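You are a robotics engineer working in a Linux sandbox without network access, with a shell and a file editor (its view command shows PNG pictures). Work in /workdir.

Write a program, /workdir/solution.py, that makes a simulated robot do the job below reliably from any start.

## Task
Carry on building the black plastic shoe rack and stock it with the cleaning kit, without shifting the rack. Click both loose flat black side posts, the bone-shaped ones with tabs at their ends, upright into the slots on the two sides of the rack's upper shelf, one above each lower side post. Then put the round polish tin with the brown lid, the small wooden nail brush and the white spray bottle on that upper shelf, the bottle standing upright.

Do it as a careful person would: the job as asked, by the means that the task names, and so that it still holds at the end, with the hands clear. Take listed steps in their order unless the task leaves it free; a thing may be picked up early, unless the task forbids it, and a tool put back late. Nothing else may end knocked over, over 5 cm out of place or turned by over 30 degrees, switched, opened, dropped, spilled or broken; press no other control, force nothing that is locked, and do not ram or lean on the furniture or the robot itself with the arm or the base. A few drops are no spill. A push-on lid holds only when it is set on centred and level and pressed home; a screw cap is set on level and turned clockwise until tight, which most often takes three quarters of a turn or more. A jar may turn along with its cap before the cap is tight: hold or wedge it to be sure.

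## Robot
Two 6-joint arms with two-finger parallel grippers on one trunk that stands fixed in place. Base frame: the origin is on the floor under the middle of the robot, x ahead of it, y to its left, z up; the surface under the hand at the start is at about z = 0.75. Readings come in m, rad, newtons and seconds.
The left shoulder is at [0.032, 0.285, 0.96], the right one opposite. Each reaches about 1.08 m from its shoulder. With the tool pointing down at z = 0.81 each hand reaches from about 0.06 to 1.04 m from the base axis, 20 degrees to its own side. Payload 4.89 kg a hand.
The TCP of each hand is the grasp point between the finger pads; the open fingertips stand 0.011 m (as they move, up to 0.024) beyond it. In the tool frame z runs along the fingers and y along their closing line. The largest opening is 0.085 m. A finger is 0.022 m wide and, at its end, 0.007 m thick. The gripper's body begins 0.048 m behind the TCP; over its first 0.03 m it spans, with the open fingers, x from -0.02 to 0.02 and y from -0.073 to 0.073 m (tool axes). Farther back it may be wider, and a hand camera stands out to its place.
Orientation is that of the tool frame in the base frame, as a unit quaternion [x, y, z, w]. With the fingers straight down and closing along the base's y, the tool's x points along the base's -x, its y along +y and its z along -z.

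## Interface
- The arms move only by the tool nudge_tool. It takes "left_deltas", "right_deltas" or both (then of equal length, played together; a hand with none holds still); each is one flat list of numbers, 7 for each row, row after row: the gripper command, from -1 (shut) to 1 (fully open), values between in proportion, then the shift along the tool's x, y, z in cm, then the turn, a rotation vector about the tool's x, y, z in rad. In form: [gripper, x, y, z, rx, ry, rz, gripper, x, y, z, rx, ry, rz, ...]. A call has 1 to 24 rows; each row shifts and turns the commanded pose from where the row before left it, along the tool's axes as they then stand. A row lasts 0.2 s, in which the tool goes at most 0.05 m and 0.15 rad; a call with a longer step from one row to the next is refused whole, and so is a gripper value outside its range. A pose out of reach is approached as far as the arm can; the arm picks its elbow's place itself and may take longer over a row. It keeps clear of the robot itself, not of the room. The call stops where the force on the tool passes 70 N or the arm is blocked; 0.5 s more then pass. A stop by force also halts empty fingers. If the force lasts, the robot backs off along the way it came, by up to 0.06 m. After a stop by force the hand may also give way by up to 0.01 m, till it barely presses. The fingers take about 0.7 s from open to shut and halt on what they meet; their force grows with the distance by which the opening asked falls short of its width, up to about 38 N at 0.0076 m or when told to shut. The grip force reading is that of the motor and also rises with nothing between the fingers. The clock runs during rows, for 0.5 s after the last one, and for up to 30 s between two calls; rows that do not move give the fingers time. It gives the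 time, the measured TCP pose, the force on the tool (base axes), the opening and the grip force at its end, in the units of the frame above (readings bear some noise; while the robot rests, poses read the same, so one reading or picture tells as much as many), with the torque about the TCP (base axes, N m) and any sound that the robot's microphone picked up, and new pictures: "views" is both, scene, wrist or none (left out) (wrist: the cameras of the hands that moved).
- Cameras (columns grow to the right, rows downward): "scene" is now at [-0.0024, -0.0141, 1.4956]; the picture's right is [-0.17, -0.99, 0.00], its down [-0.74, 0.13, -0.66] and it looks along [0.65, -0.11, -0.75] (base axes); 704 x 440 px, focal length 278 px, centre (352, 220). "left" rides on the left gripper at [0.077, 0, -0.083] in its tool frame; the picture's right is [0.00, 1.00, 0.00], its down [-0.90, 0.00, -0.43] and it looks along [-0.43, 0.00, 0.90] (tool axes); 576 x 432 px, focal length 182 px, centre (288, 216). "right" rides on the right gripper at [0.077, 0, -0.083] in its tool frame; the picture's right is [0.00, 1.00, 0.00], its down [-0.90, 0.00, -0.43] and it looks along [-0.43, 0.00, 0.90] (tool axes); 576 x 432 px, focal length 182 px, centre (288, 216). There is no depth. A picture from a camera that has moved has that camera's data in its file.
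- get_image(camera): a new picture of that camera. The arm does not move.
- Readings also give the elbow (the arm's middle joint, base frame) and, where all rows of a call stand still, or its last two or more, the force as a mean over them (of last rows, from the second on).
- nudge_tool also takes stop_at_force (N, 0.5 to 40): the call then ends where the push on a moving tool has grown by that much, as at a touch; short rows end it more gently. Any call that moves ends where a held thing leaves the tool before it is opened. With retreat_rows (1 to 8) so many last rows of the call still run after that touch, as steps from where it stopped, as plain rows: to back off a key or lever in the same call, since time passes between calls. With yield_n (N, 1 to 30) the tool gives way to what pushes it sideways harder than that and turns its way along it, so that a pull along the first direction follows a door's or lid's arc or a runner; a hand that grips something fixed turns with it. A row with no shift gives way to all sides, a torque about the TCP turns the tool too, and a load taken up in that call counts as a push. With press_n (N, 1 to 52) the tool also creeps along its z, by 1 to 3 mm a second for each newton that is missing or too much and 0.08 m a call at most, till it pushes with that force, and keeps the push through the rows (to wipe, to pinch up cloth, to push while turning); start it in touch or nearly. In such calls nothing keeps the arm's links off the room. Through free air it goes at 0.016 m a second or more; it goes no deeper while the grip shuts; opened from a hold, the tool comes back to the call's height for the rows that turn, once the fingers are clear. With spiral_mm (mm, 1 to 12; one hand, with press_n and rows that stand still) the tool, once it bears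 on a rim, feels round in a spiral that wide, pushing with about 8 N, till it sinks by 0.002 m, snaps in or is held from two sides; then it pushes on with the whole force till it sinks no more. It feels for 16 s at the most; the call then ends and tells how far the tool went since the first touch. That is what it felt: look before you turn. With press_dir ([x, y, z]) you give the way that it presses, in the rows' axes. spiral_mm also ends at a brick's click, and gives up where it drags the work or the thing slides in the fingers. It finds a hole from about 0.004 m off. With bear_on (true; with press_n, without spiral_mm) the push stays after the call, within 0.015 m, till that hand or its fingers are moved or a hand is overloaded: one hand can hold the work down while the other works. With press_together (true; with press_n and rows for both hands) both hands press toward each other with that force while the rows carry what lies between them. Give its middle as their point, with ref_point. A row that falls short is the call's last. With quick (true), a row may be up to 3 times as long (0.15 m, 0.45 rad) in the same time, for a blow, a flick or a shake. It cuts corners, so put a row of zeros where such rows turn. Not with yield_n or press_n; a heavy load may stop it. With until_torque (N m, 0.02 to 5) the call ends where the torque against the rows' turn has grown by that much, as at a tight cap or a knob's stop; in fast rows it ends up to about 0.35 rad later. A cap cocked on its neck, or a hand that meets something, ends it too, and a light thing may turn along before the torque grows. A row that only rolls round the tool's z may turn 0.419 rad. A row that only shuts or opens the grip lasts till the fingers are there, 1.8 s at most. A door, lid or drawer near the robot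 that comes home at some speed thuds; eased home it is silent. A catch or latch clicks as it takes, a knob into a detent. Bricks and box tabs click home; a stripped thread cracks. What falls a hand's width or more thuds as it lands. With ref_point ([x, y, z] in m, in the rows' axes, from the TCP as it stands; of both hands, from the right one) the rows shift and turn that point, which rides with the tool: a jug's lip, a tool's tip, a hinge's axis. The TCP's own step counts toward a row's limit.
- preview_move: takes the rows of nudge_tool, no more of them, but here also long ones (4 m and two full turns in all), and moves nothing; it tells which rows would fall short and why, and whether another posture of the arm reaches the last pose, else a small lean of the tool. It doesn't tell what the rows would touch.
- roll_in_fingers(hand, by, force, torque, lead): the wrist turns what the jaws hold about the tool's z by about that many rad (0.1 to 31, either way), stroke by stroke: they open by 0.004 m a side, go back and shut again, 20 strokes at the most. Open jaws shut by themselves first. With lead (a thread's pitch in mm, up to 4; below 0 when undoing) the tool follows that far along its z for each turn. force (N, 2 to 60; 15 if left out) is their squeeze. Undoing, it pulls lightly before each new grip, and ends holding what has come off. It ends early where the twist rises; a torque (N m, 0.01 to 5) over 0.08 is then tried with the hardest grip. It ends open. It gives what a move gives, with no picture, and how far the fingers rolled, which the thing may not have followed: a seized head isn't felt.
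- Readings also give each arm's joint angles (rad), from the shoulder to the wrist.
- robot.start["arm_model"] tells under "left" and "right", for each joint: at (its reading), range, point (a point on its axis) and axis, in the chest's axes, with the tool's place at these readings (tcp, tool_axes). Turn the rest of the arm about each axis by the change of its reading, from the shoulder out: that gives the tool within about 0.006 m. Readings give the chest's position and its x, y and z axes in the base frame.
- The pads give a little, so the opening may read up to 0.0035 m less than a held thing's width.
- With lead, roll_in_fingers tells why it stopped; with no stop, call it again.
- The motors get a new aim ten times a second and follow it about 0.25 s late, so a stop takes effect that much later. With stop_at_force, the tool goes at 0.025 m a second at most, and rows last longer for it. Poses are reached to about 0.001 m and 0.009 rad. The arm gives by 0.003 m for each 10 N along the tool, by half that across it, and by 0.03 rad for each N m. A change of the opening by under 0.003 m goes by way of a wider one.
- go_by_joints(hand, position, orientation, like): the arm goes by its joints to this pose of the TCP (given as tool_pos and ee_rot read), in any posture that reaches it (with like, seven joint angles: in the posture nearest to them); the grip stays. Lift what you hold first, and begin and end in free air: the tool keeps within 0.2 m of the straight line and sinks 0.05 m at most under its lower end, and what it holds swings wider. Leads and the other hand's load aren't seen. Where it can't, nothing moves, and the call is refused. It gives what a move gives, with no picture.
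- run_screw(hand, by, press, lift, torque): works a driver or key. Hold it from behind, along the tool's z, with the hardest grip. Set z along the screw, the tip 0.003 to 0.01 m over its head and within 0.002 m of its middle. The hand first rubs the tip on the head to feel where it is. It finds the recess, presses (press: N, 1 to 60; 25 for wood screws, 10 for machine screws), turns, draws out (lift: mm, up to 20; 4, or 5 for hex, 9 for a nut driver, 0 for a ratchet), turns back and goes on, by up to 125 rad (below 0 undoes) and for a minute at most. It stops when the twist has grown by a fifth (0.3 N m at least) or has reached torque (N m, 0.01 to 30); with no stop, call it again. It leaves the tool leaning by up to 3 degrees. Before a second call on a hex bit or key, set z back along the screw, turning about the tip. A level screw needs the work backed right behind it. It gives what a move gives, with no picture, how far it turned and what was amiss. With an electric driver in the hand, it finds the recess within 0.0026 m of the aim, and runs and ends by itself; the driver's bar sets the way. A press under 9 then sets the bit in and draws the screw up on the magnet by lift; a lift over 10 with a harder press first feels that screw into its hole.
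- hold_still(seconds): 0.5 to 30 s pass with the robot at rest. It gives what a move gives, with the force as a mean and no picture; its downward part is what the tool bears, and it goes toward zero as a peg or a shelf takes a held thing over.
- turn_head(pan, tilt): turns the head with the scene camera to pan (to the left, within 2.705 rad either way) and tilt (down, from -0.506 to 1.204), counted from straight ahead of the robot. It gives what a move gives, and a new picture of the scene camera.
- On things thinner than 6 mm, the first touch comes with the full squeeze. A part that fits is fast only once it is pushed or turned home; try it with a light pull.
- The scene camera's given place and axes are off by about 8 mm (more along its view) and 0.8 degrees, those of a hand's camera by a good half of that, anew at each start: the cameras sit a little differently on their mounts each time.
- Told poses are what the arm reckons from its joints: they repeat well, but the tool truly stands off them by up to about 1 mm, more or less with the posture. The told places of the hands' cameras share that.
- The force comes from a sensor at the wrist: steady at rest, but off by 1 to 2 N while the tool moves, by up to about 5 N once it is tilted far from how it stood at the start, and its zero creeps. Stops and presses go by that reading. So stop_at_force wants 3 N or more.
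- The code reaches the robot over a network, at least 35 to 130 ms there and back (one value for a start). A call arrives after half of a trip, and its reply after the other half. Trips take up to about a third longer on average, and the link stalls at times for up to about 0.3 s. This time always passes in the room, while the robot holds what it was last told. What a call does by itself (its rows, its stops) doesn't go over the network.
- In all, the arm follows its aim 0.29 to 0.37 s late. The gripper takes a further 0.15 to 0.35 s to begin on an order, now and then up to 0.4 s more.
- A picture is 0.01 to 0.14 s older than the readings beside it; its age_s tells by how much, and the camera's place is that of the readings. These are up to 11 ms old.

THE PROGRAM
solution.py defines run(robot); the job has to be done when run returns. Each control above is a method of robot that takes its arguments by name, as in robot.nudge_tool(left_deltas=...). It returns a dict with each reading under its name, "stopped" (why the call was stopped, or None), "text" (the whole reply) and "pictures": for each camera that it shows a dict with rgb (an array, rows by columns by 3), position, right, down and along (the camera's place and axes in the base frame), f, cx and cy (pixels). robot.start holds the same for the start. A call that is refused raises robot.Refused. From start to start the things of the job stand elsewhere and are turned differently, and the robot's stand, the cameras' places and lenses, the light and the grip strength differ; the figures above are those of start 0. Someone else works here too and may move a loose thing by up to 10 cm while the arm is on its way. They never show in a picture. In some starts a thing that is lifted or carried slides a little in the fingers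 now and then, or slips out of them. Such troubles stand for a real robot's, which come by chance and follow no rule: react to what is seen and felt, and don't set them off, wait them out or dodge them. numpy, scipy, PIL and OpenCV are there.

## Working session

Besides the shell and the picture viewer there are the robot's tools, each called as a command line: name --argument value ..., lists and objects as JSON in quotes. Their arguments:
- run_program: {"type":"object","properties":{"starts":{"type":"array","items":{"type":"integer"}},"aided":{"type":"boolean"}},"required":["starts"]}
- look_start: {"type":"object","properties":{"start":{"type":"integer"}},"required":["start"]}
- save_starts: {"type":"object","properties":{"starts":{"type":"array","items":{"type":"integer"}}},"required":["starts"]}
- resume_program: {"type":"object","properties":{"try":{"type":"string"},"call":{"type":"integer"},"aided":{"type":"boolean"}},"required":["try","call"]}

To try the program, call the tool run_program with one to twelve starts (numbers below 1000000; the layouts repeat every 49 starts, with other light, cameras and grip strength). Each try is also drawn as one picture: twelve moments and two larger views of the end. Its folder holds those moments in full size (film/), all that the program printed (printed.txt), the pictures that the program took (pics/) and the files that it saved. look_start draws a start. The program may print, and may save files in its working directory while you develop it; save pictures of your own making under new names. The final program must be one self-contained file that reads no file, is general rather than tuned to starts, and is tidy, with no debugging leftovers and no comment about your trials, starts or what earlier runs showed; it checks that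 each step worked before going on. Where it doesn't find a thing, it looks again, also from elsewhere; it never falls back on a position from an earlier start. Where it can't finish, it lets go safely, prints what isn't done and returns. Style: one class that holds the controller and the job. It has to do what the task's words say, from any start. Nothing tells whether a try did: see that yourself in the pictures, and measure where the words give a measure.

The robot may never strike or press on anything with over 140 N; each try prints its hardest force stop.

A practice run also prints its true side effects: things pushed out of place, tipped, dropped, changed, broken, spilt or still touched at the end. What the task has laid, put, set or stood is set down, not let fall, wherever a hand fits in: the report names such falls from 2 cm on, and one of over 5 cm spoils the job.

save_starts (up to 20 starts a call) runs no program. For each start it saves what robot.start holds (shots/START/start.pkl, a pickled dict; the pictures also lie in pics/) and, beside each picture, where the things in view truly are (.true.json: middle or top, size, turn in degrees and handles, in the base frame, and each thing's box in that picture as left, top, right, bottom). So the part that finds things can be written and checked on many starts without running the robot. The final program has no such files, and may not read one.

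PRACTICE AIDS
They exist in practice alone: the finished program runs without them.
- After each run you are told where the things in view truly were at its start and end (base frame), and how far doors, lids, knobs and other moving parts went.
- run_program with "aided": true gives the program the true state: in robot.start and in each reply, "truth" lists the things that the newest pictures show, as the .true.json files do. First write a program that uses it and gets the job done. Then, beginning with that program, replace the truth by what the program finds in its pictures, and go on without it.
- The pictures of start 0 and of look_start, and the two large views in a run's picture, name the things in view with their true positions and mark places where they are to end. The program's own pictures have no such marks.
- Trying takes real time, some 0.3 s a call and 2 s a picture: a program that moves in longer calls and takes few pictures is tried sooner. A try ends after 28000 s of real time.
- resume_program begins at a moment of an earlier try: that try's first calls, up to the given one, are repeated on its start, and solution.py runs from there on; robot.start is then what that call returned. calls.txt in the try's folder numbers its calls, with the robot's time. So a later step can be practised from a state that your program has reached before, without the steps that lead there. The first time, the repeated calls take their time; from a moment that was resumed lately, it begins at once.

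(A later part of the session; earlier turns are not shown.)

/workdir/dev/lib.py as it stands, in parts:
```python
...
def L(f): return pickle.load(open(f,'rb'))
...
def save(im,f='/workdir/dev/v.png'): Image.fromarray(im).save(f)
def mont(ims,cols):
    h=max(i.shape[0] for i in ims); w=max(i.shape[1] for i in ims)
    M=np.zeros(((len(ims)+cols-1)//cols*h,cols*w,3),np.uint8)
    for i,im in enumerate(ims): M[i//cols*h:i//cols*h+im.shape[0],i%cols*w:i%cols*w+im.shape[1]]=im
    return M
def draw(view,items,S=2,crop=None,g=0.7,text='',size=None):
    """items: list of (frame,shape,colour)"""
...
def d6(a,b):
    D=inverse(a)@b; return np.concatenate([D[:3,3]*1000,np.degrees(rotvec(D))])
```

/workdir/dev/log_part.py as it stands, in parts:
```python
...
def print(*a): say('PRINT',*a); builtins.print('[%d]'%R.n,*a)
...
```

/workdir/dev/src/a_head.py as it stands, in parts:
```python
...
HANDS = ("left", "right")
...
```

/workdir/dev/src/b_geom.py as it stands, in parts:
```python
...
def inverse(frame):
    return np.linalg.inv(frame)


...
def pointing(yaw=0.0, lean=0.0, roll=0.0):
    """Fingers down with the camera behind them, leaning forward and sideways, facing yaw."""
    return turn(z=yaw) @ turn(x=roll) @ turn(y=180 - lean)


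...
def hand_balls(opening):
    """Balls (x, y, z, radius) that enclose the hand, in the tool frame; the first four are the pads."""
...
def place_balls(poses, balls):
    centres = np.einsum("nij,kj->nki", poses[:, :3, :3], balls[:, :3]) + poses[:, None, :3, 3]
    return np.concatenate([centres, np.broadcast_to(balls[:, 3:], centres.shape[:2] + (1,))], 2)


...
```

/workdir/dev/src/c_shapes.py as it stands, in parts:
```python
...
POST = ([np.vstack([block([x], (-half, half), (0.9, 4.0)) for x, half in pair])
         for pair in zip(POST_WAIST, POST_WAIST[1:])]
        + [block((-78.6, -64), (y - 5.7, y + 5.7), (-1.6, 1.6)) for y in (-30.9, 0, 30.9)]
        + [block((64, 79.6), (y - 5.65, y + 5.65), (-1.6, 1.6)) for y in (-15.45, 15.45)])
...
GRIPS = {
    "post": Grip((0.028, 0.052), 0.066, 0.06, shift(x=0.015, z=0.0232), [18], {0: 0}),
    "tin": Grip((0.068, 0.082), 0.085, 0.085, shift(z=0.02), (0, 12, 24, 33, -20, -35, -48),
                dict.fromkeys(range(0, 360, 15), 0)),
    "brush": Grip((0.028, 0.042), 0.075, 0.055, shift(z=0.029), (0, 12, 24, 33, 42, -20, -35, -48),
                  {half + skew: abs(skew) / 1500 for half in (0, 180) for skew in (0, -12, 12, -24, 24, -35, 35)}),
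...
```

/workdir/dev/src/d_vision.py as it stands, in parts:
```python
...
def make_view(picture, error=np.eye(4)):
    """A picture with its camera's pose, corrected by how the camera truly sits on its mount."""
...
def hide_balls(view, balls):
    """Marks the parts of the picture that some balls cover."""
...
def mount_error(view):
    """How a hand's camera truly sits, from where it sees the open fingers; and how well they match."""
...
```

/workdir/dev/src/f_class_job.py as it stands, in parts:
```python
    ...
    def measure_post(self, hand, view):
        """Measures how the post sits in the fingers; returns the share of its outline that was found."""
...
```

run_program --starts '[13,48,2,4,5,6,7,8,9,11,12,14]'

```text
start 13: the program ran to its end; ended at 311 s after 131 calls; force stops 0; side effects: none; picture: runs/015_start13/film.png
truly, at the start (base frame, m): middle rack shelf middle [0.892, -0.127, 0.906], turned -88.0 degrees; brown shoe polish tin middle [0.72, 0.32, 0.76], turned -90.0 degrees; middle rack shelf top [0.892, -0.127, 0.915], turned -88.0 degrees; nail brush middle [0.732, 0.218, 0.767], turned -176.0 degrees; shoe cleaner spray bottle middle [0.724, 0.062, 0.872], turned -154.0 degrees
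truly, at the end (base frame, m): middle rack shelf middle [0.891, -0.127, 0.906], turned -88.0 degrees; brown shoe polish tin middle [0.818, -0.171, 0.925], turned 1.0 degrees; middle rack shelf top [0.891, -0.127, 0.915], turned -88.0 degrees; nail brush middle [0.879, -0.097, 0.932], turned 2.0 degrees; shoe cleaner spray bottle middle [0.95, -0.168, 1.037], turned -163.0 degrees; loose side post middle [0.841, -0.25, 0.98], turned -88.0 degrees
truly, parts that move: spray trigger turns from 0 (shut) to 20 (open) degrees: -0 at the start, -0 to -0 on the way, -0 at the end
[131] both posts are clicked in and the kit is on the shelf

start 48: the program ran to its end; ended at 383 s after 174 calls; force stops 0; side effects: none; picture: runs/015_start48/film.png
truly, at the start (base frame, m): middle rack shelf middle [0.792, -0.127, 0.906], turned -88.0 degrees; brown shoe polish tin middle [0.62, 0.32, 0.76], turned -90.0 degrees; middle rack shelf top [0.792, -0.127, 0.915], turned -88.0 degrees; nail brush middle [0.971, 0.282, 0.767], turned -80.0 degrees; shoe cleaner spray bottle middle [0.523, -0.202, 0.872], turned 2.0 degrees; spray trigger middle [0.497, -0.203, 0.948], turned to -0.0 degrees (shut 0.0, open 20.0)
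truly, at the end (base frame, m): middle rack shelf middle [0.792, -0.126, 0.906], turned -88.0 degrees; brown shoe polish tin middle [0.718, -0.172, 0.925], turned -162.0 degrees; middle rack shelf top [0.792, -0.126, 0.915], turned -88.0 degrees; nail brush middle [0.971, 0.282, 0.767], turned -80.0 degrees; shoe cleaner spray bottle middle [0.394, -0.198, 0.872], turned 0.0 degrees; spray trigger middle [0.368, -0.198, 0.948], turned to -0.0 degrees (shut 0.0, open 20.0); loose side post middle [0.742, -0.249, 0.98], turned -88.0 degrees; brown polish lid middle [0.718, -0.172, 0.934], turned -162.0 degrees
truly, parts that move: spray trigger turns from 0 (shut) to 20 (open) degrees: -0 at the start, -0 to -0 on the way, -0 at the end
[152] the right hand did not get through: None
[155] the right hand did not get through: None
[174] not done: brush, bottle

start 2: the program ran to its end; ended at 263 s after 109 calls; force stops 0; side effects: none; picture: runs/015_start2/film.png
truly, at the start (base frame, m): middle rack shelf middle [0.842, -0.077, 0.906], turned -88.0 degrees; brown shoe polish tin middle [0.67, 0.37, 0.76], turned -90.0 degrees; middle rack shelf top [0.842, -0.077, 0.915], turned -88.0 degrees; nail brush middle [0.806, 0.195, 0.767], turned 144.0 degrees; shoe cleaner spray bottle middle [0.571, -0.092, 0.872], turned 27.0 degrees; spray trigger middle [0.548, -0.104, 0.948], turned to -0.0 degrees (shut 0.0, open 20.0)
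truly, at the end (base frame, m): middle rack shelf middle [0.841, -0.076, 0.906], turned -88.0 degrees; brown shoe polish tin middle [0.77, -0.121, 0.925], turned -164.0 degrees; middle rack shelf top [0.841, -0.076, 0.915], turned -88.0 degrees; nail brush middle [0.83, -0.046, 0.932], turned 2.0 degrees; shoe cleaner spray bottle middle [0.893, -0.123, 1.037], turned 17.0 degrees; loose side post middle [0.791, -0.199, 0.98], turned -88.0 degrees
truly, parts that move: spray trigger turns from 0 (shut) to 20 (open) degrees: -0 at the start, -0 to -0 on the way, -0 at the end
[109] both posts are clicked in and the kit is on the shelf

start 4: the program ran to its end; ended at 259 s after 109 calls; force stops 0; side effects: none; picture: runs/015_start4/film.png
truly, at the start (base frame, m): middle rack shelf middle [0.842, -0.127, 0.906], turned -88.0 degrees; brown shoe polish tin middle [0.67, 0.32, 0.76], turned -90.0 degrees; middle rack shelf top [0.842, -0.127, 0.915], turned -88.0 degrees; nail brush middle [0.842, 0.313, 0.767], turned 33.0 degrees; shoe cleaner spray bottle middle [0.58, -0.182, 0.872], turned -37.0 degrees; spray trigger middle [0.559, -0.166, 0.948], turned to -0.0 degrees (shut 0.0, open 20.0)
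truly, at the end (base frame, m): middle rack shelf middle [0.841, -0.127, 0.906], turned -88.0 degrees; brown shoe polish tin middle [0.769, -0.171, 0.925], turned -151.0 degrees; middle rack shelf top [0.841, -0.127, 0.915], turned -88.0 degrees; nail brush middle [0.828, -0.096, 0.932], turned -13.0 degrees; shoe cleaner spray bottle middle [0.89, -0.171, 1.037], turned 32.0 degrees; loose side post middle [0.791, -0.249, 0.98], turned -88.0 degrees; brown polish lid middle [0.769, -0.171, 0.934], turned -151.0 degrees
truly, parts that move: spray trigger turns from 0 (shut) to 20 (open) degrees: -0 at the start, -0 to -0 on the way, -0 at the end
[109] both posts are clicked in and the kit is on the shelf

start 5: the program ran to its end; ended at 262 s after 111 calls; force stops 0; side effects: none; picture: runs/015_start5/film.png
truly, at the start (base frame, m): middle rack shelf middle [0.792, -0.077, 0.906], turned -88.0 degrees; brown shoe polish tin middle [0.62, 0.37, 0.76], turned -90.0 degrees; middle rack shelf top [0.792, -0.077, 0.915], turned -88.0 degrees; nail brush middle [0.721, 0.361, 0.767], turned -67.0 degrees; shoe cleaner spray bottle middle [0.56, -0.1, 0.872], turned -74.0 degrees; spray trigger middle [0.552, -0.075, 0.948], turned to -0.0 degrees (shut 0.0, open 20.0)
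truly, at the end (base frame, m): middle rack shelf middle [0.792, -0.077, 0.906], turned -88.0 degrees; brown shoe polish tin middle [0.719, -0.121, 0.925], turned 135.0 degrees; middle rack shelf top [0.792, -0.077, 0.915], turned -88.0 degrees; nail brush middle [0.779, -0.032, 0.932], turned -58.0 degrees; shoe cleaner spray bottle middle [0.853, -0.118, 1.037], turned -148.0 degrees; loose side post middle [0.742, -0.2, 0.98], turned -88.0 degrees; brown polish lid middle [0.719, -0.121, 0.934], turned 135.0 degrees
truly, parts that move: spray trigger turns from 0 (shut) to 20 (open) degrees: -0 at the start, -0 to -0 on the way, -0 at the end
[111] both posts are clicked in and the kit is on the shelf

start 6: the program ran to its end; ended at 252 s after 109 calls; force stops 0; side effects: none; picture: runs/015_start6/film.png
truly, at the start (base frame, m): middle rack shelf middle [0.842, -0.077, 0.906], turned -88.0 degrees; brown shoe polish tin middle [0.67, 0.37, 0.76], turned -90.0 degrees; middle rack shelf top [0.842, -0.077, 0.915], turned -88.0 degrees; nail brush middle [0.745, 0.254, 0.767], turned -9.0 degrees; shoe cleaner spray bottle middle [0.541, -0.009, 0.872], turned 76.0 degrees; spray trigger middle [0.535, -0.035, 0.948], turned to -0.0 degrees (shut 0.0, open 20.0)
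truly, at the end (base frame, m): middle rack shelf middle [0.842, -0.076, 0.906], turned -88.0 degrees; brown shoe polish tin middle [0.769, -0.119, 0.925], turned -149.0 degrees; middle rack shelf top [0.842, -0.076, 0.915], turned -88.0 degrees; nail brush middle [0.828, -0.045, 0.932], turned 2.0 degrees; shoe cleaner spray bottle middle [0.892, -0.119, 1.037], turned 17.0 degrees; loose side post middle [0.792, -0.2, 0.98], turned -88.0 degrees
truly, parts that move: spray trigger turns from 0 (shut) to 20 (open) degrees: -0 at the start, -0 to -0 on the way, -0 at the end
[109] both posts are clicked in and the kit is on the shelf

start 7: the program ran to its end; ended at 277 s after 115 calls; force stops 0; side effects: none; picture: runs/015_start7/film.png
truly, at the start (base frame, m): middle rack shelf middle [0.892, -0.077, 0.906], turned -88.0 degrees; brown shoe polish tin middle [0.72, 0.37, 0.76], turned -90.0 degrees; middle rack shelf top [0.892, -0.077, 0.915], turned -88.0 degrees; nail brush middle [0.719, 0.201, 0.767], turned -41.0 degrees; shoe cleaner spray bottle middle [0.566, -0.101, 0.872], turned -97.0 degrees; spray trigger middle [0.569, -0.075, 0.948], turned to -0.0 degrees (shut 0.0, open 20.0)
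truly, at the end (base frame, m): middle rack shelf middle [0.892, -0.077, 0.906], turned -88.0 degrees; brown shoe polish tin middle [0.819, -0.118, 0.925], turned 109.0 degrees; middle rack shelf top [0.892, -0.077, 0.915], turned -88.0 degrees; nail brush middle [0.88, -0.047, 0.932], turned 2.0 degrees; shoe cleaner spray bottle middle [0.955, -0.115, 1.037], turned -163.0 degrees
truly, parts that move: spray trigger turns from 0 (shut) to 20 (open) degrees: -0 at the start, -0 to -0 on the way, -0 at the end
[115] both posts are clicked in and the kit is on the shelf

start 8: the program ran to its end; ended at 259 s after 111 calls; force stops 0; side effects: none; picture: runs/015_start8/film.png
truly, at the start (base frame, m): middle rack shelf middle [0.792, -0.077, 0.906], turned -88.0 degrees; brown shoe polish tin middle [0.62, 0.37, 0.76], turned -90.0 degrees; middle rack shelf top [0.792, -0.077, 0.915], turned -88.0 degrees; nail brush middle [0.656, 0.201, 0.767], turned 87.0 degrees; shoe cleaner spray bottle middle [0.521, -0.062, 0.872], turned -110.0 degrees; spray trigger middle [0.53, -0.037, 0.948], turned to -0.0 degrees (shut 0.0, open 20.0); lower side post middle [0.741, -0.2, 0.832], turned -88.0 degrees
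truly, at the end (base frame, m): middle rack shelf middle [0.791, -0.077, 0.906], turned -88.0 degrees; brown shoe polish tin middle [0.719, -0.12, 0.925], turned 136.0 degrees; middle rack shelf top [0.791, -0.077, 0.915], turned -88.0 degrees; nail brush middle [0.778, -0.033, 0.932], turned 122.0 degrees; shoe cleaner spray bottle middle [0.852, -0.114, 1.037], turned -148.0 degrees; loose side post middle [0.741, -0.2, 0.98], turned -88.0 degrees; brown polish lid middle [0.719, -0.12, 0.934], turned 136.0 degrees
truly, parts that move: spray trigger turns from 0 (shut) to 20 (open) degrees: -0 at the start, -0 to -0 on the way, -0 at the end
[111] both posts are clicked in and the kit is on the shelf

start 9: the program ran to its end; ended at 261 s after 109 calls; force stops 0; side effects: none; picture: runs/015_start9/film.png
truly, at the start (base frame, m): middle rack shelf middle [0.842, -0.027, 0.906], turned -88.0 degrees; brown shoe polish tin middle [0.67, 0.42, 0.76], turned -90.0 degrees; middle rack shelf top [0.842, -0.027, 0.915], turned -88.0 degrees; nail brush middle [1.007, 0.365, 0.767], turned 175.0 degrees; shoe cleaner spray bottle middle [0.426, 0.114, 0.872], turned -140.0 degrees; spray trigger middle [0.446, 0.131, 0.948], turned to -0.0 degrees (shut 0.0, open 20.0); loose side post middle [0.489, 0.293, 0.754], turned -80.0 degrees; brown polish lid middle [0.67, 0.42, 0.769], turned -90.0 degrees; lower side post middle [0.784, 0.092, 0.832], turned -88.0 degrees
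truly, at the end (base frame, m): middle rack shelf middle [0.842, -0.027, 0.906], turned -88.0 degrees; brown shoe polish tin middle [0.769, -0.072, 0.925], turned -164.0 degrees; middle rack shelf top [0.842, -0.027, 0.915], turned -88.0 degrees; nail brush middle [0.829, 0.003, 0.932], turned -178.0 degrees; shoe cleaner spray bottle middle [0.899, -0.069, 1.037], turned -163.0 degrees
truly, parts that move: spray trigger turns from 0 (shut) to 20 (open) degrees: -0 at the start, -0 to -0 on the way, -0 at the end
[109] both posts are clicked in and the kit is on the shelf

start 11: the program ran to its end; ended at 119 s after 51 calls; force stops 0; side effects: none; picture: runs/015_start11/film.png
truly, at the start (base frame, m): middle rack shelf middle [0.792, -0.077, 0.906], turned -88.0 degrees; brown shoe polish tin middle [0.62, 0.37, 0.76], turned -90.0 degrees; middle rack shelf top [0.792, -0.077, 0.915], turned -88.0 degrees; nail brush middle [0.846, 0.253, 0.767], turned -75.0 degrees; shoe cleaner spray bottle middle [0.518, 0.018, 0.872], turned -130.0 degrees; spray trigger middle [0.535, 0.039, 0.948], turned to -0.0 degrees (shut 0.0, open 20.0); lower side post middle [0.741, -0.2, 0.832], turned -88.0 degrees
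truly, at the end (base frame, m): middle rack shelf middle [0.791, -0.079, 0.906], turned -88.0 degrees; brown shoe polish tin middle [0.62, 0.37, 0.76], turned -90.0 degrees; middle rack shelf top [0.791, -0.079, 0.915], turned -88.0 degrees; nail brush middle [0.846, 0.253, 0.767], turned -75.0 degrees; shoe cleaner spray bottle middle [0.518, 0.018, 0.872], turned -130.0 degrees; spray trigger middle [0.535, 0.039, 0.948], turned to -0.0 degrees (shut 0.0, open 20.0); loose side post middle [0.437, -0.315, 0.754], turned 110.0 degrees; brown polish lid middle [0.62, 0.37, 0.769], turned -90.0 degrees
truly, parts that move: spray trigger turns from 0 (shut) to 20 (open) degrees: -0 at the start, -0 to -0 on the way, -0 at the end
[22] the left post did not click in
[25] the left post does not show in the fingers
[28] the left post does not show in the fingers
[31] the left post does not show in the fingers
[34] the left post does not show in the fingers
[37] the left post does not show in the fingers
[40] the left post does not show in the fingers
[51] not done: left post, right post, tin, brush, bottle

start 12: the program ran to its end; ended at 260 s after 110 calls; force stops 0; side effects: none; picture: runs/015_start12/film.png
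truly, at the start (base frame, m): middle rack shelf middle [0.792, -0.027, 0.906], turned -88.0 degrees; brown shoe polish tin middle [0.62, 0.42, 0.76], turned -90.0 degrees; middle rack shelf top [0.792, -0.027, 0.915], turned -88.0 degrees; nail brush middle [0.642, 0.242, 0.767], turned -21.0 degrees; shoe cleaner spray bottle middle [0.451, -0.146, 0.872], turned 158.0 degrees; spray trigger middle [0.475, -0.156, 0.948], turned to -0.0 degrees (shut 0.0, open 20.0)
truly, at the end (base frame, m): middle rack shelf middle [0.792, -0.027, 0.906], turned -88.0 degrees; brown shoe polish tin middle [0.719, -0.071, 0.925], turned 168.0 degrees; middle rack shelf top [0.792, -0.027, 0.915], turned -88.0 degrees; nail brush middle [0.779, 0.017, 0.932], turned 122.0 degrees; shoe cleaner spray bottle middle [0.847, -0.069, 1.037], turned -148.0 degrees; loose side post middle [0.742, -0.15, 0.98], turned -88.0 degrees
truly, parts that move: spray trigger turns from 0 (shut) to 20 (open) degrees: -0 at the start, -0 to -0 on the way, -0 at the end
[110] both posts are clicked in and the kit is on the shelf

start 14: the program ran to its end; ended at 248 s after 109 calls; force stops 0; side effects: none; picture: runs/015_start14/film.png
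truly, at the start (base frame, m): middle rack shelf middle [0.842, -0.077, 0.906], turned -88.0 degrees; brown shoe polish tin middle [0.67, 0.37, 0.76], turned -90.0 degrees; middle rack shelf top [0.842, -0.077, 0.915], turned -88.0 degrees; nail brush middle [0.875, 0.179, 0.767], turned -21.0 degrees; shoe cleaner spray bottle middle [0.543, 0.037, 0.872], turned 74.0 degrees; spray trigger middle [0.535, 0.011, 0.948], turned to -0.0 degrees (shut 0.0, open 20.0); loose side post middle [0.487, -0.315, 0.754], turned 110.0 degrees; lower side post middle [0.791, -0.2, 0.832], turned -88.0 degrees
truly, at the end (base frame, m): middle rack shelf middle [0.841, -0.076, 0.906], turned -89.0 degrees; brown shoe polish tin middle [0.77, -0.122, 0.925], turned -162.0 degrees; middle rack shelf top [0.841, -0.076, 0.915], turned -89.0 degrees; nail brush middle [0.831, -0.046, 0.932], turned 2.0 degrees; shoe cleaner spray bottle middle [0.888, -0.122, 1.037], turned 16.0 degrees; loose side post middle [0.79, -0.199, 0.98], turned -88.0 degrees
truly, parts that move: spray trigger turns from 0 (shut) to 20 (open) degrees: -0 at the start, -0 to -0 on the way, -0 at the end
[109] both posts are clicked in and the kit is on the shelf
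```

```bash
cd /workdir; cat runs/015_start11/trace.txt; echo; tail -n +38 runs/015_start48/trace.txt | cut -c1-200; ls runs/015_start11/pics | head -30
```

```text
[4 7s] survey rack(792.9 -78.8 915.0 | 1.8) tin(620.3 368.0 750.0 | -1.6) brush(847.9 249.6 750.0 | 104.4) bottle(512.4 8.3 750.0 | -132.0) left post(439.0 241.9 752.6 | -20.6) right post(436.9 -315.5 752.6 | 13.1) cal [0.73, 0.91]
[4 7s] grasp left post ('left', 18, 0)
[6 15s] close left post (437.9 242.6 752.6 | -20.7) [-1.2, 0.2, 0.0, 0.0, 0.0, -0.1]
[9 22s] feel False [-0.3, 0.2, -0.1] 
[12 26s] inhand 0.95 [0.1, -0.1, -0.2, -0.1, -0.3, -0.2] open 0.0425
[16 38s] inhand 0.76 [-4.7, -0.5, 2.0, 0.6, -3.3, -0.1] open 0.0425
[18 42s] slots 1.00 [-1.0, 1.4]
[21 46s]    !  stopped in row 5 (left hand): the force on the tool changed by as much as was asked; the commanded pose now lies on the row's line, as far along as the tool got
[21 46s] feel True [8.2, -0.2, -3.0] [-14.7, -0.1, 0.9, 0.2, 0.0, 0.0]
[22 64s]    !  None the left tool went since the first touch: [-0.0001, -0.0029, -0.0455]
[22 64s] PRINT the left post did not click in
[23 66s] feel False [-1.5, 0.3, 0.2] [0.2, 0.1, 1.2, -0.8, 8.0, 0.2]
[25 68s] inhand 0.33 [0.0, 0.0, 0.0, 0.0, -0.0, 0.0] open 0.0425
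[25 68s] PRINT the left post does not show in the fingers
[26 71s] feel False [0.2, -0.7, -0.1] [-65.0, -0.9, 95.2, 0.2, 0.1, -0.1]
[28 73s] inhand 0.39 [0.0, 0.0, 0.0, 0.0, -0.0, 0.0] open 0.0425
[28 73s] PRINT the left post does not show in the fingers
[29 75s] feel False [0.0, 0.0, 0.2] [-64.9, 0.0, 94.9, 0.2, 0.1, -0.1]
[31 77s] inhand 0.40 [0.0, 0.0, 0.0, 0.0, -0.0, 0.0] open 0.0425
[31 77s] PRINT the left post does not show in the fingers
[32 80s] feel False [-0.8, 0.2, -0.2] [-64.7, -0.0, 95.3, -0.2, 0.1, 0.4]
[34 82s] inhand 0.31 [0.0, 0.0, 0.0, 0.0, -0.0, 0.0] open 0.0425
[34 82s] PRINT the left post does not show in the fingers
[35 84s] feel False [-0.3, 0.3, 0.3] [-65.3, 0.1, 95.0, -0.3, 0.1, -0.2]
[37 86s] inhand 0.33 [0.0, 0.0, 0.0, 0.0, -0.0, 0.0] open 0.0425
[37 86s] PRINT the left post does not show in the fingers
[38 89s] feel False [-0.2, -0.0, -0.3] [-65.4, -0.0, 95.6, 0.4, 0.0, -0.2]
[40 91s] inhand 0.33 [0.0, 0.0, 0.0, 0.0, -0.0, 0.0] open 0.0425
[40 91s] PRINT the left post does not show in the fingers
[41 93s] feel False [-1.0, 0.4, -0.5] [-64.6, -0.0, 94.9, -0.2, -0.1, 0.2]
[46 108s]    !  stopped in row 11 (left hand): the force on the tool changed by as much as was asked; the commanded pose now lies on the row's line, as far along as the tool got
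[46 108s] feel True [-3.3, -0.0, -14.4] [224.5, 90.3, 122.4, 70.5, -68.5, -70.5]
[46 108s] let go [224.5, 90.3, 122.4, 70.5, -68.5, -70.5] open 0.0425 [0.3, 1.4, 1.0]
[50 114s] close left post (637.2 160.1 752.6 | 0.6) [-2.8, 0.1, 0.0, 0.0, 0.0, 0.6]
[51 119s] PRINT not done: left post, right post, tin, brush, bottle
[51 119s] cpu 13

[88 202s] bottlefit 0.84 1.00
[88 202s] close bottle (398.7 -199.8 750.0 | 1.0) [-1.3, 0.2, 0.0, 0.0, 0.0, 1.0]
[91 207s] survey cal [0.94, 0.91]
[91 207s] grasp brush None
[91 207s] grasp bottle ('right', 0, 180)
[93 217s] bottlefit 0.77 1.00
[93 217s] close bottle (398.4 -199.6 750.0 | -179.3) [3.9, 0.6, 0.0, 0.0, 0.0, 1.1]
[96 223s] feel False [-0.3, 0.1, 0.4] 
[101 232s]    !  stopped in row 13 (right hand): the force on the tool changed by as much as was asked; the commanded pose now lies on the row's line, as far along as the tool got
[101 232s] feel True [-0.5, 0.1, -12.0] (401.9 -199.0 750.0 | -0.2)
[101 232s] let go (401.9 -199.0 750.0 | -0.2) open 0.0253 [-0.1, -0.6, -2.6]
[105 238s] bottlefit 0.86 1.00
[105 238s] close bottle (401.6 -198.0 750.0 | -0.1) [1.6, 2.0, 0.0, 0.0, 0.0, -0.1]
[108 243s] survey cal [0.94, 0.91]
[108 243s] grasp brush None
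[108 243s] grasp bottle ('right', 0, 180)
[110 252s] bottlefit 0.78 1.00
[110 252s] close bottle (401.5 -198.7 750.0 | -179.9) [3.8, 1.3, 0.0, 0.0, 0.0, 0.2]
[113 259s] feel False [-0.6, -0.4, 0.9] 
[118 267s]    !  stopped in row 10 (right hand): the force on the tool changed by as much as was asked; the commanded pose now lies on the row's line, as far along as the tool got
[118 267s] feel True [-0.2, 0.2, -16.6] (401.1 -198.9 754.6 | 0.2)
[118 267s] let go (401.1 -198.9 754.6 | 0.2) open 0.0249 [0.2, -0.3, -3.1]
[122 273s] bottlefit 0.86 1.00
[122 273s] close bottle (401.1 -198.6 750.0 | 0.3) [1.1, 1.4, 0.0, 0.0, 0.0, 0.3]
[125 277s] survey cal [0.94, 0.91]
[125 277s] grasp brush None
[125 277s] grasp bottle ('right', 0, 180)
[127 286s] bottlefit 0.73 1.00
[127 286s] close bottle (401.3 -198.8 750.0 | 179.7) [3.9, 0.6, 0.0, 0.0, 0.0, 0.2]
[130 293s] feel False [-0.4, 0.3, -0.1] 
[135 302s]    !  stopped in row 13 (right hand): the force on the tool changed by as much as was asked; the commanded pose now lies on the row's line, as far along as the tool got
[135 302s] feel True [-0.2, -0.1, -12.6] (401.6 -198.7 750.6 | -0.2)
[135 302s] let go (401.6 -198.7 750.6 | -0.2) open 0.0249 [-0.2, -0.1, -2.6]
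[139 308s] bottlefit 0.86 1.00
[139 308s] close bottle (401.5 -198.4 750.0 | 0.7) [1.5, 1.6, 0.0, 0.0, 0.0, 0.7]
[142 312s] survey cal [0.94, 0.91]
[142 312s] grasp brush None
[142 312s] grasp bottle ('right', 0, 180)
[144 323s] bottlefit 0.74 1.00
[144 323s] close bottle (401.7 -198.9 750.0 | -179.3) [4.0, 1.2, 0.0, 0.0, 0.0, 0.8]
[147 330s] feel False [-0.2, -0.4, -0.2] 
[152 337s] PRINT the right hand did not get through: None
[155 344s] PRINT the right hand did not get through: None
[158 346s] survey bottle(405.2 -185.4 750.0 | -178.8) cal [0.94, 0.91]
[158 346s] grasp brush None
[158 346s] grasp bottle ('right', 0, 180)
[160 356s] bottlefit 0.69 1.00
[160 356s] close bottle (400.3 -186.8 750.0 | -179.4) [4.9, 1.3, 0.0, 0.0, 0.0, -0.5]
[163 362s] feel False [-0.5, -0.0, -1.0] 
[169 372s]    !  stopped in row 12 (right hand): the force on the tool changed by as much as was asked; the commanded pose now lies on the row's line, as far along as the tool got
[169 372s] feel True [-0.4, -0.2, -13.1] (400.4 -199.3 751.1 | 0.2)
[169 372s] let go (400.4 -199.3 751.1 | 0.2) open 0.0249 [0.2, -0.2, -2.2]
[173 379s] bottlefit 0.87 1.00
[173 379s] close bottle (400.3 -198.2 750.0 | 0.7) [0.3, 1.8, 0.0, 0.0, 0.0, 0.7]
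[174 383s] PRINT not done: brush, bottle
[174 383s] cpu 69
000_left.json
000_left.png
000_right.json
000_right.png
000_scene.json
000_scene.png
004_left.json
004_left.png
005_right.json
005_right.png
008_left.json
008_left.png
015_left.json
015_left.png
021_left.json
021_left.png
023_left.json
023_left.png
032_left.json
032_left.png
036_left.json
036_left.png
040_left.json
040_left.png
043_left.json
043_left.png
047_left.json
047_left.png
051_left.json
051_left.png
```

View /workdir/runs/015_start11/film.png

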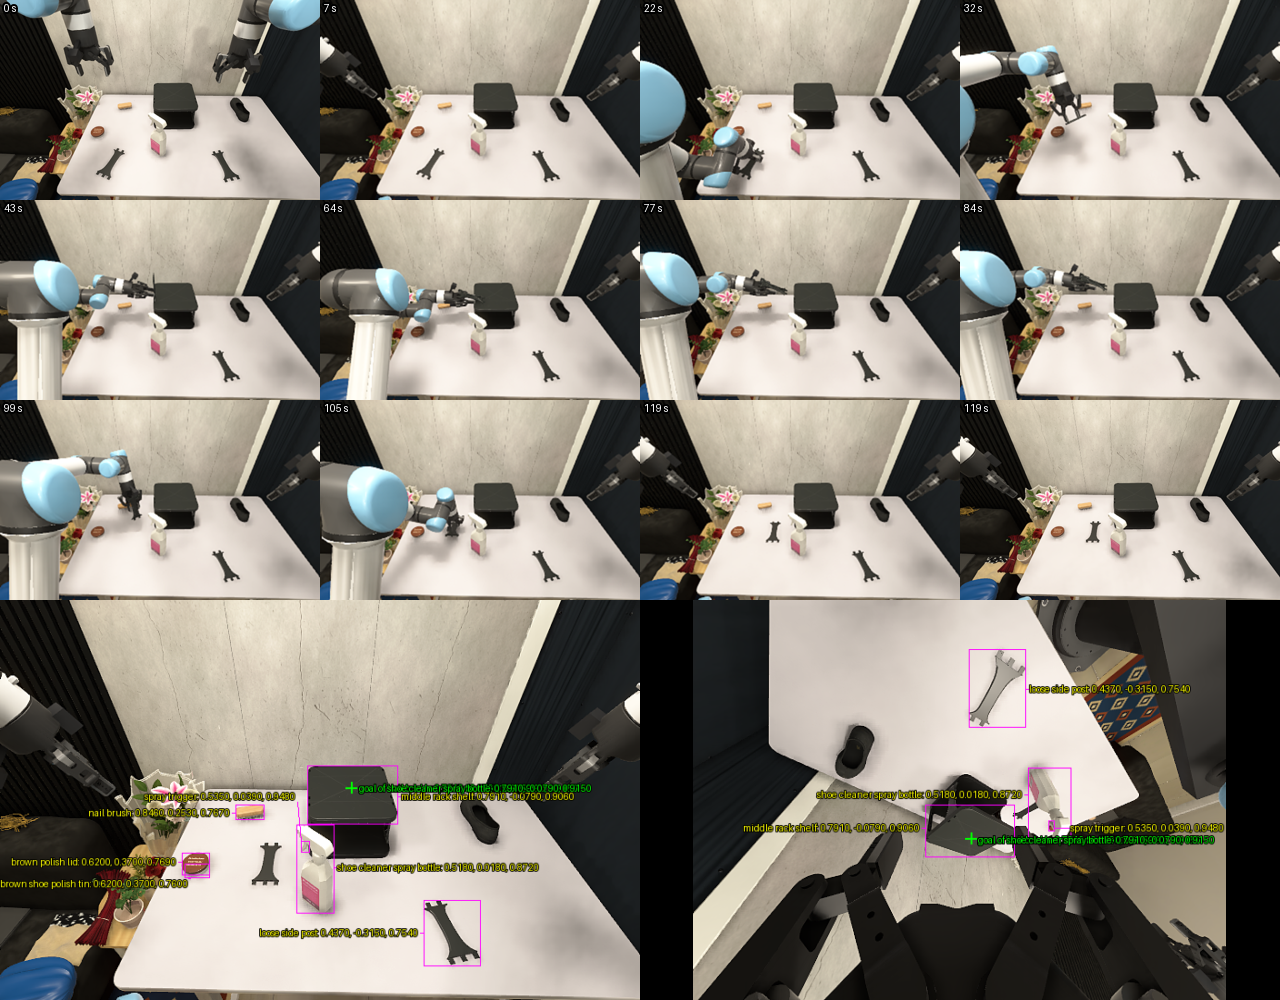

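```bash
cd /workdir/dev; cat >> lib.py <<'E'
import json
def pics(run):
    """call number (1-based) -> picture dict for get_image calls"""
    log,st=L(run+'/log.pkl'); files=sorted(f for f in glob.glob(run+'/pics/*.png') if not os.path.basename(f).startswith('000'))
    out={}; i=0
    for n,(k,kw,r) in enumerate(log,1):
        for c,p in (r.get('pictures') or {}).items():
            f=files[i]; i+=1; assert c in f,(f,c)
            out[n]=dict(p,rgb=np.array(Image.open(f).convert('RGB')),file=f,hand=c)
    return log,out
E
cat > t20.py <<'E'
from lib import *
run=sys.argv[1]; calls=[int(a) for a in sys.argv[2:]]
log,P=pics('/workdir/runs/'+run)
ims=[]
for n in calls:
    v=make_view(P[n]); ims.append(draw(v,[],S=2,crop=[128,60,448,432],g=0.6,text=str(n)))
save(mont(ims,len(ims)))
E
python3 t20.py 015_start11 12 16 18
```

```text
(no output)
```

View /workdir/dev/v.png

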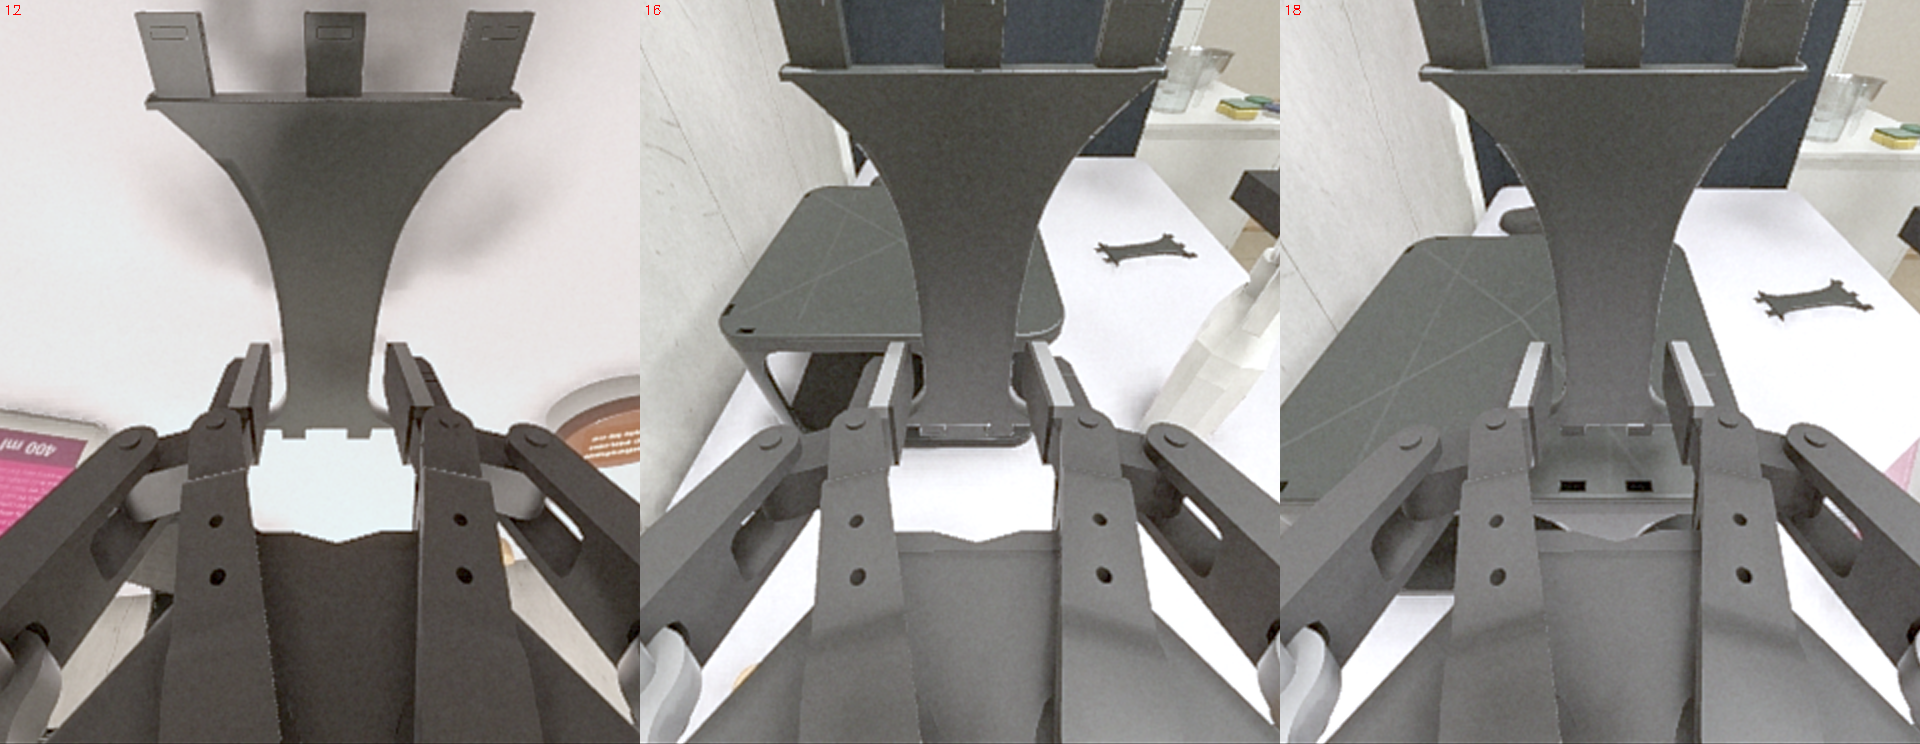

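```bash
cd /workdir; for d in runs/01[45]_*; do echo $d; grep -E "inhand|since the first|feel (True|False).*\] \[" $d/trace.txt | sed -e 's/stopped in row.*went since the first touch://' -e 's/open.*//' | head -8 | awk '{printf "%s ; ", $0} END {print ""}' | sed -e 's/\[[0-9]* [0-9]*s\]//g' -e 's/feel \(True\|False\) \[[^]]*\]/\1/g' -e 's/, /,/g'; done
```

```text
runs/014_start1
 inhand 0.89 [-0.1,0.0,-0.4,-0.1,0.1,0.1]  ;  inhand 0.90 [-5.3,-0.1,-1.0,0.2,-1.2,-0.2]  ;  False [-6.3,0.0,0.2,0.0,0.1,0.3] ;     !   [-0.0001,0.0001,-0.0014] heard: snap ;  inhand 0.87 [0.5,-0.0,-0.7,1.0,0.0,-0.0]  ;  inhand 0.88 [0.2,0.2,-0.2,-0.4,0.1,0.1]  ;  False [-5.4,0.4,-0.0,0.0,-0.0,0.0] ;     !   [0.0008,0.0,-0.0013] heard: snap ; 
runs/014_start10
 inhand 0.89 [0.7,-0.0,-0.4,-0.1,-0.0,-0.0]  ;  inhand 0.79 [-0.0,0.0,-0.3,0.7,0.0,0.3]  ;  False [-6.1,-0.1,0.1,-0.0,0.1,0.1] ;     !   [0.0001,-0.0006,-0.0018] heard: snap ;  inhand 0.94 [-0.4,-0.0,0.1,-0.2,0.1,0.1]  ;  inhand 0.89 [0.2,0.1,-0.1,0.1,-0.1,0.2]  ;  False [-5.8,0.1,-0.2,0.2,0.2,-0.1] ;     !   [-0.0004,0.0002,-0.0018] heard: snap ; 
runs/014_start13

runs/014_start17
 inhand 0.87 [1.0,-0.0,0.2,0.1,-0.1,-0.2]  ;  inhand 0.78 [0.6,-0.1,-2.0,0.2,1.3,-0.1]  ;  True [-14.8,0.3,-0.2,-0.1,0.3,-0.0] ;     !   [0.0,-0.0019,-0.0152] heard: snap ;  inhand 0.95 [-0.4,-0.0,-0.1,0.2,-0.2,0.4]  ;  inhand 0.87 [0.3,0.0,0.2,-0.1,-0.3,0.1]  ;  False [-6.5,0.5,-0.2,0.3,-0.0,-0.2] ;     !   [-0.0005,0.0003,-0.0015] heard: snap ; 
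runs/014_start3
 inhand 0.90 [-0.5,-0.1,0.3,-0.0,-0.0,0.1]  ;  inhand 0.93 [-2.7,0.1,-0.7,0.3,-1.3,0.1]  ;  False [-5.0,0.3,-0.2,-0.1,0.1,0.1] ;     !   [0.0001,-0.0004,-0.0018] heard: snap ;  inhand 0.89 [1.0,-0.2,0.4,0.4,0.1,0.1]  ;  inhand 0.87 [0.3,0.4,-0.2,-0.3,-0.0,-0.1]  ;  False [-5.6,0.1,0.7,0.2,-0.4,0.3] ;     !   [0.0001,-0.0001,-0.0024] heard: snap ; 
runs/014_start48
 inhand 0.94 [-1.0,-0.1,-0.6,0.0,-0.2,-0.1]  ;  inhand 0.85 [-5.0,0.1,-1.4,0.6,-2.0,0.3]  ;  False [-6.6,-0.1,-0.2,-0.1,-0.0,0.4] ;     !   [-0.0002,-0.0004,-0.0017] heard: snap ;  inhand 0.87 [0.1,0.1,0.4,0.1,-0.1,-0.4]  ;  inhand 0.96 [-8.8,-0.1,-1.8,-0.2,-4.1,0.4]  ;  True [-15.7,0.0,-0.4,0.0,0.1,-0.1] ;     !   [-0.0007,-0.0012,-0.0161] heard: snap ; 
runs/015_start11
 inhand 0.95 [0.1,-0.1,-0.2,-0.1,-0.3,-0.2]  ;  inhand 0.76 [-4.7,-0.5,2.0,0.6,-3.3,-0.1]  ;  True [-14.7,-0.1,0.9,0.2,0.0,0.0] ;     !  None the left tool went since the first touch: [-0.0001,-0.0029,-0.0455] ;  False [0.2,0.1,1.2,-0.8,8.0,0.2] ;  inhand 0.33 [0.0,0.0,0.0,0.0,-0.0,0.0]  ;  False [-65.0,-0.9,95.2,0.2,0.1,-0.1] ;  inhand 0.39 [0.0,0.0,0.0,0.0,-0.0,0.0]  ; 
runs/015_start12
 inhand 0.87 [-1.3,-0.2,-1.2,-0.0,0.2,-0.2]  ;  inhand 0.83 [-0.1,0.2,-0.3,0.6,-0.1,0.2]  ;  False [-5.9,0.1,0.2,-0.3,-0.1,0.1] ;     !   [0.0001,0.0,-0.0019] heard: snap ;  inhand 0.94 [0.4,-0.1,0.0,0.9,-0.3,0.1]  ;  inhand 0.82 [0.3,0.1,0.2,-0.8,-0.3,0.0]  ;  False [-5.2,0.4,0.1,0.2,0.1,0.0] ;     !   [-0.0003,0.0005,-0.0015] heard: snap ; 
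runs/015_start13
 inhand 0.88 [0.0,-0.3,-0.5,-0.1,-0.0,0.2]  ;  inhand 0.82 [-0.0,0.1,-0.2,0.6,-0.0,0.1]  ;  False [-5.6,-0.3,0.5,-0.0,-0.3,-0.1] ;     !   [-0.0002,-0.0003,-0.0018] heard: snap ;  inhand 0.92 [0.5,0.2,-0.4,0.5,-0.2,-0.5]  ;  inhand 0.88 [0.3,-0.0,-0.2,-0.1,0.0,0.0]  ;  False [-6.2,-0.2,0.2,-0.1,-0.2,-0.2] ;     !   [0.0001,0.0003,-0.0015] heard: snap ; 
runs/015_start14
 inhand 0.97 [-0.6,0.0,-1.0,-0.1,-0.0,-0.4]  ;  inhand 0.91 [-0.0,0.1,0.2,0.7,-0.2,0.1]  ;  False [-6.3,-0.7,-0.2,-0.0,-0.2,0.0] ;     !   [0.0,-0.0003,-0.002] heard: snap ;  inhand 0.87 [0.1,-0.0,-0.8,0.5,0.2,0.2]  ;  inhand 0.83 [0.3,0.1,-0.3,-0.4,-0.0,0.1]  ;  False [-6.9,-0.5,0.3,-0.3,-0.3,0.1] ;     !   [-0.0001,0.0001,-0.002] heard: snap ; 
runs/015_start2
 inhand 0.88 [0.8,-0.0,-1.0,-0.1,0.1,0.1]  ;  inhand 0.79 [0.3,-0.1,0.1,0.1,0.0,-0.3]  ;  False [-6.6,-0.8,0.1,-0.2,0.2,-0.2] ;     !   [0.0,-0.0003,-0.0016] heard: snap ;  inhand 0.87 [0.4,-0.1,-0.2,0.7,0.2,0.5]  ;  inhand 0.85 [0.2,0.1,-0.4,-0.6,0.1,-0.0]  ;  False [-6.6,-0.4,0.3,-0.0,0.1,0.1] ;     !   [-0.0002,0.0001,-0.0018] heard: snap ; 
runs/015_start4
 inhand 0.89 [1.7,-0.1,0.7,0.3,-0.0,-0.1]  ;  inhand 0.91 [-4.3,0.1,-0.8,0.2,-0.8,0.3]  ;  False [-5.8,-0.1,-0.5,-0.3,-0.4,0.1] ;     !   [0.0,-0.0005,-0.0017] heard: snap ;  inhand 0.93 [-1.2,0.1,-0.8,0.3,-0.3,0.3]  ;  inhand 0.96 [0.2,0.0,-0.2,-0.3,-0.1,0.0]  ;  False [-5.8,0.0,0.3,0.1,-0.0,-0.2] ;     !   [-0.0001,0.0001,-0.0016] heard: snap ; 
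runs/015_start48
 inhand 0.96 [-0.8,-0.1,-0.5,-0.0,-0.0,-0.1]  ;  inhand 0.89 [0.0,0.2,-0.3,0.8,0.0,0.3]  ;  False [-6.4,0.1,0.6,-0.2,0.1,0.0] ;     !   [0.0001,-0.0007,-0.0017] heard: snap ;  inhand 0.92 [-3.7,0.1,-0.5,0.0,-1.3,-0.2]  ;  inhand 0.95 [-4.5,-0.1,-1.4,-0.1,-2.4,0.2]  ;  False [-6.1,0.0,-0.1,0.1,0.0,0.2] ;     !   [0.0,0.0001,-0.0019] heard: snap ; 
runs/015_start5
 inhand 0.94 [0.4,0.0,-0.9,-0.1,0.0,0.2]  ;  inhand 0.83 [0.0,0.1,-0.2,0.9,0.0,0.2]  ;  False [-5.5,0.5,-0.3,0.2,0.2,-0.0] ;     !   [0.0002,-0.0002,-0.0016] heard: snap ;  inhand 0.84 [0.5,0.1,-0.1,-0.3,0.2,-0.1]  ;  inhand 0.89 [0.2,-0.0,-0.2,0.2,0.1,0.2]  ;  False [-6.4,-0.0,0.1,-0.1,0.4,-0.0] ;     !   [0.0002,0.0007,-0.0014] heard: snap ; 
runs/015_start6
 inhand 0.95 [0.1,0.1,-0.3,-0.4,-0.3,0.5]  ;  inhand 0.95 [0.0,-0.0,-0.1,0.7,-0.1,0.2]  ;  False [-5.5,-0.0,-0.3,-0.0,-0.2,0.0] ;     !   [-0.0001,-0.0003,-0.0015] heard: snap ;  inhand 0.87 [-0.4,0.1,-1.0,0.6,0.0,-0.1]  ;  inhand 0.86 [0.2,0.0,-0.0,-0.3,-0.1,0.1]  ;  False [-6.7,-0.3,-0.1,-0.1,-0.4,0.1] ;     !   [0.0005,-0.0004,-0.0017] heard: snap ; 
runs/015_start7
 inhand 0.97 [-0.5,-0.1,0.0,-0.2,-0.1,0.5]  ;  inhand 0.83 [0.3,-0.1,-0.2,0.3,-0.0,-0.1]  ;  False [-5.9,-0.3,0.4,-0.1,-0.1,0.2] ;     !   [0.0007,-0.0005,-0.0017] heard: snap ;  inhand 0.87 [-0.4,-0.0,0.4,1.0,0.0,0.2]  ;  inhand 0.83 [0.3,0.1,-0.2,-0.9,-0.0,-0.0]  ;  False [-6.1,0.3,0.2,-0.1,0.1,-0.3] ;     !   [0.0004,-0.0001,-0.0017] heard: snap ; 
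runs/015_start8
 inhand 0.96 [0.1,0.1,-0.5,-0.4,-0.1,-0.2]  ;  inhand 0.92 [-3.8,-0.1,-1.0,0.3,-1.7,0.1]  ;  False [-6.0,-0.0,-0.3,0.4,-0.1,-0.2] ;     !   [-0.0002,-0.001,-0.0058] heard: snap ;  inhand 0.92 [-0.1,0.1,-0.6,-0.2,0.2,-0.6]  ;  inhand 0.88 [0.2,0.1,-0.1,0.1,-0.0,0.2]  ;  False [-5.7,-0.4,0.2,-0.1,-0.4,0.1] ;     !   [0.0001,0.0007,-0.0041] heard: snap ; 
runs/015_start9
 inhand 0.91 [0.8,-0.1,-0.1,0.4,0.3,0.3]  ;  inhand 0.85 [0.4,-0.1,-0.2,0.6,-0.1,0.1]  ;  False [-5.9,0.3,-0.2,-0.0,0.2,-0.2] ;     !   [0.0004,-0.0001,-0.0013] heard: snap ;  inhand 0.85 [-0.2,-0.3,-0.3,1.0,-0.2,0.2]  ;  inhand 0.83 [0.4,0.2,-0.0,-0.6,-0.1,0.1]  ;  False [-5.7,-0.2,-0.1,0.0,-0.2,0.1] ;     !   [0.0005,-0.0003,-0.0014] heard: snap ; 
```

```bash
cd /workdir/dev; cat > t21.py <<'E'
from lib import *
import re
def post_cases(pattern='/workdir/runs/01[345]_start*'):
    """(run, hand, mount, [pictures with post in hand])"""
    out=[]
    for run in sorted(glob.glob(pattern)):
        log,P=pics(run); mounts={h:(np.eye(4),0) for h in HANDS}; cur=None
        for n,p in P.items():
            h=p['hand']; st=next(log[i][2] for i in range(n-1,-1,-1) if log[i][0]!='get_image'); o=st[h+'_opening']
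            if o>0.084 and n<34: mounts[h]=max(mounts[h],mount_error(make_view(p)),key=second)
            if 0.04<o<0.046 and n<75:
                if cur is None or cur['hand']!=h: cur=dict(run=run.split('/')[-1],hand=h,mount=mounts[h][0],q=mounts[h][1],pics=[],calls=[]); out.append(cur)
                if len(cur['pics'])<3: cur['pics'].append({k:(v if k!='rgb' else None) for k,v in p.items()}); cur['calls'].append(n)
    return out
if __name__=='__main__':
    C=post_cases(); pickle.dump(C,open('posts.pkl','wb')); print(len(C),[(c['run'],c['hand'],round(c['q'],2)) for c in C])
E
python3 t21.py
cat > t22.py <<'E'
from lib import *
C=L('posts.pkl')
def vw(c,i):
    p=dict(c['pics'][i]); p['rgb']=np.array(Image.open(p['file']).convert('RGB')); v=make_view(p,c['mount'])
    hide_balls(v,np.delete(place_balls(v['tool'][None],hand_balls(0.0425))[0],[14,15],0)); return v
class J(ShoeRackJob):
    def __init__(s): s.held={}
HOLD=inverse(GRIPS['post'].place@pointing(0,18))
if __name__=='__main__':
  ims=[]
  for c in C:
    if (c['run'],c['hand']) in [('015_start11','left'),('014_start17','left')]:
        j=J(); j.held={c['hand']:('p',HOLD)}
        for i in range(3):
            v=vw(c,i); old=j.held[c['hand']][1]; f=j.measure_post(c['hand'],v); h=j.held[c['hand']][1]; print(c['run'],i,round(f,2),d6(old,h))
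            v2=dict(v,rgb=v['rgb']*(1-0.3*(v['hidden'][...,None]>0)))
            ims.append(draw(v2,[(v['tool']@h,POST,(255,0,0))],S=2.6,crop=[168,30,408,320],g=0.6))
  save(mont(ims,3))
E
python3 t22.py
```

```text
35 [('013_start0', 'left', 0.93), ('013_start0', 'right', 0.86), ('014_start1', 'left', 0.93), ('014_start1', 'right', 0.87), ('014_start10', 'left', 0.79), ('014_start10', 'right', 0.93), ('014_start17', 'left', 0.77), ('014_start17', 'right', 0.93), ('014_start3', 'left', 0.81), ('014_start3', 'right', 0.88), ('014_start48', 'left', 0.94), ('014_start48', 'right', 0.88), ('015_start11', 'left', 0.9), ('015_start12', 'left', 0.84), ('015_start12', 'right', 0.91), ('015_start13', 'left', 0.83), ('015_start13', 'right', 0.9), ('015_start14', 'left', 0.82), ('015_start14', 'right', 0.83), ('015_start2', 'left', 0.87), ('015_start2', 'right', 0.89), ('015_start4', 'left', 0.92), ('015_start4', 'right', 0.89), ('015_start48', 'left', 0.94), ('015_start48', 'right', 0.89), ('015_start5', 'left', 0.81), ('015_start5', 'right', 0.88), ('015_start6', 'left', 0.85), ('015_start6', 'right', 0.83), ('015_start7', 'left', 0.92), ('015_start7', 'right', 0.86), ('015_start8', 'left', 0.83), ('015_start8', 'right', 0.93), ('015_start9', 'left', 0.82), ('015_start9', 'right', 0.89)]
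014_start17 0 0.87 [ 0.987 -0.001  0.233  0.114 -0.095 -0.206]
014_start17 1 0.78 [ 0.563 -0.124 -1.975  0.109  1.363 -0.158]
014_start17 2 0.79 [-0.002  0.043  0.032  0.936  0.177  0.172]
015_start11 0 0.96 [ 0.134 -0.051 -0.21  -0.095 -0.298 -0.191]
015_start11 1 0.93 [-4.874  0.005 -0.68   0.748 -0.829  0.267]
015_start11 2 0.84 [ 0.308 -0.192 -2.38  -0.369  2.024 -0.309]
```

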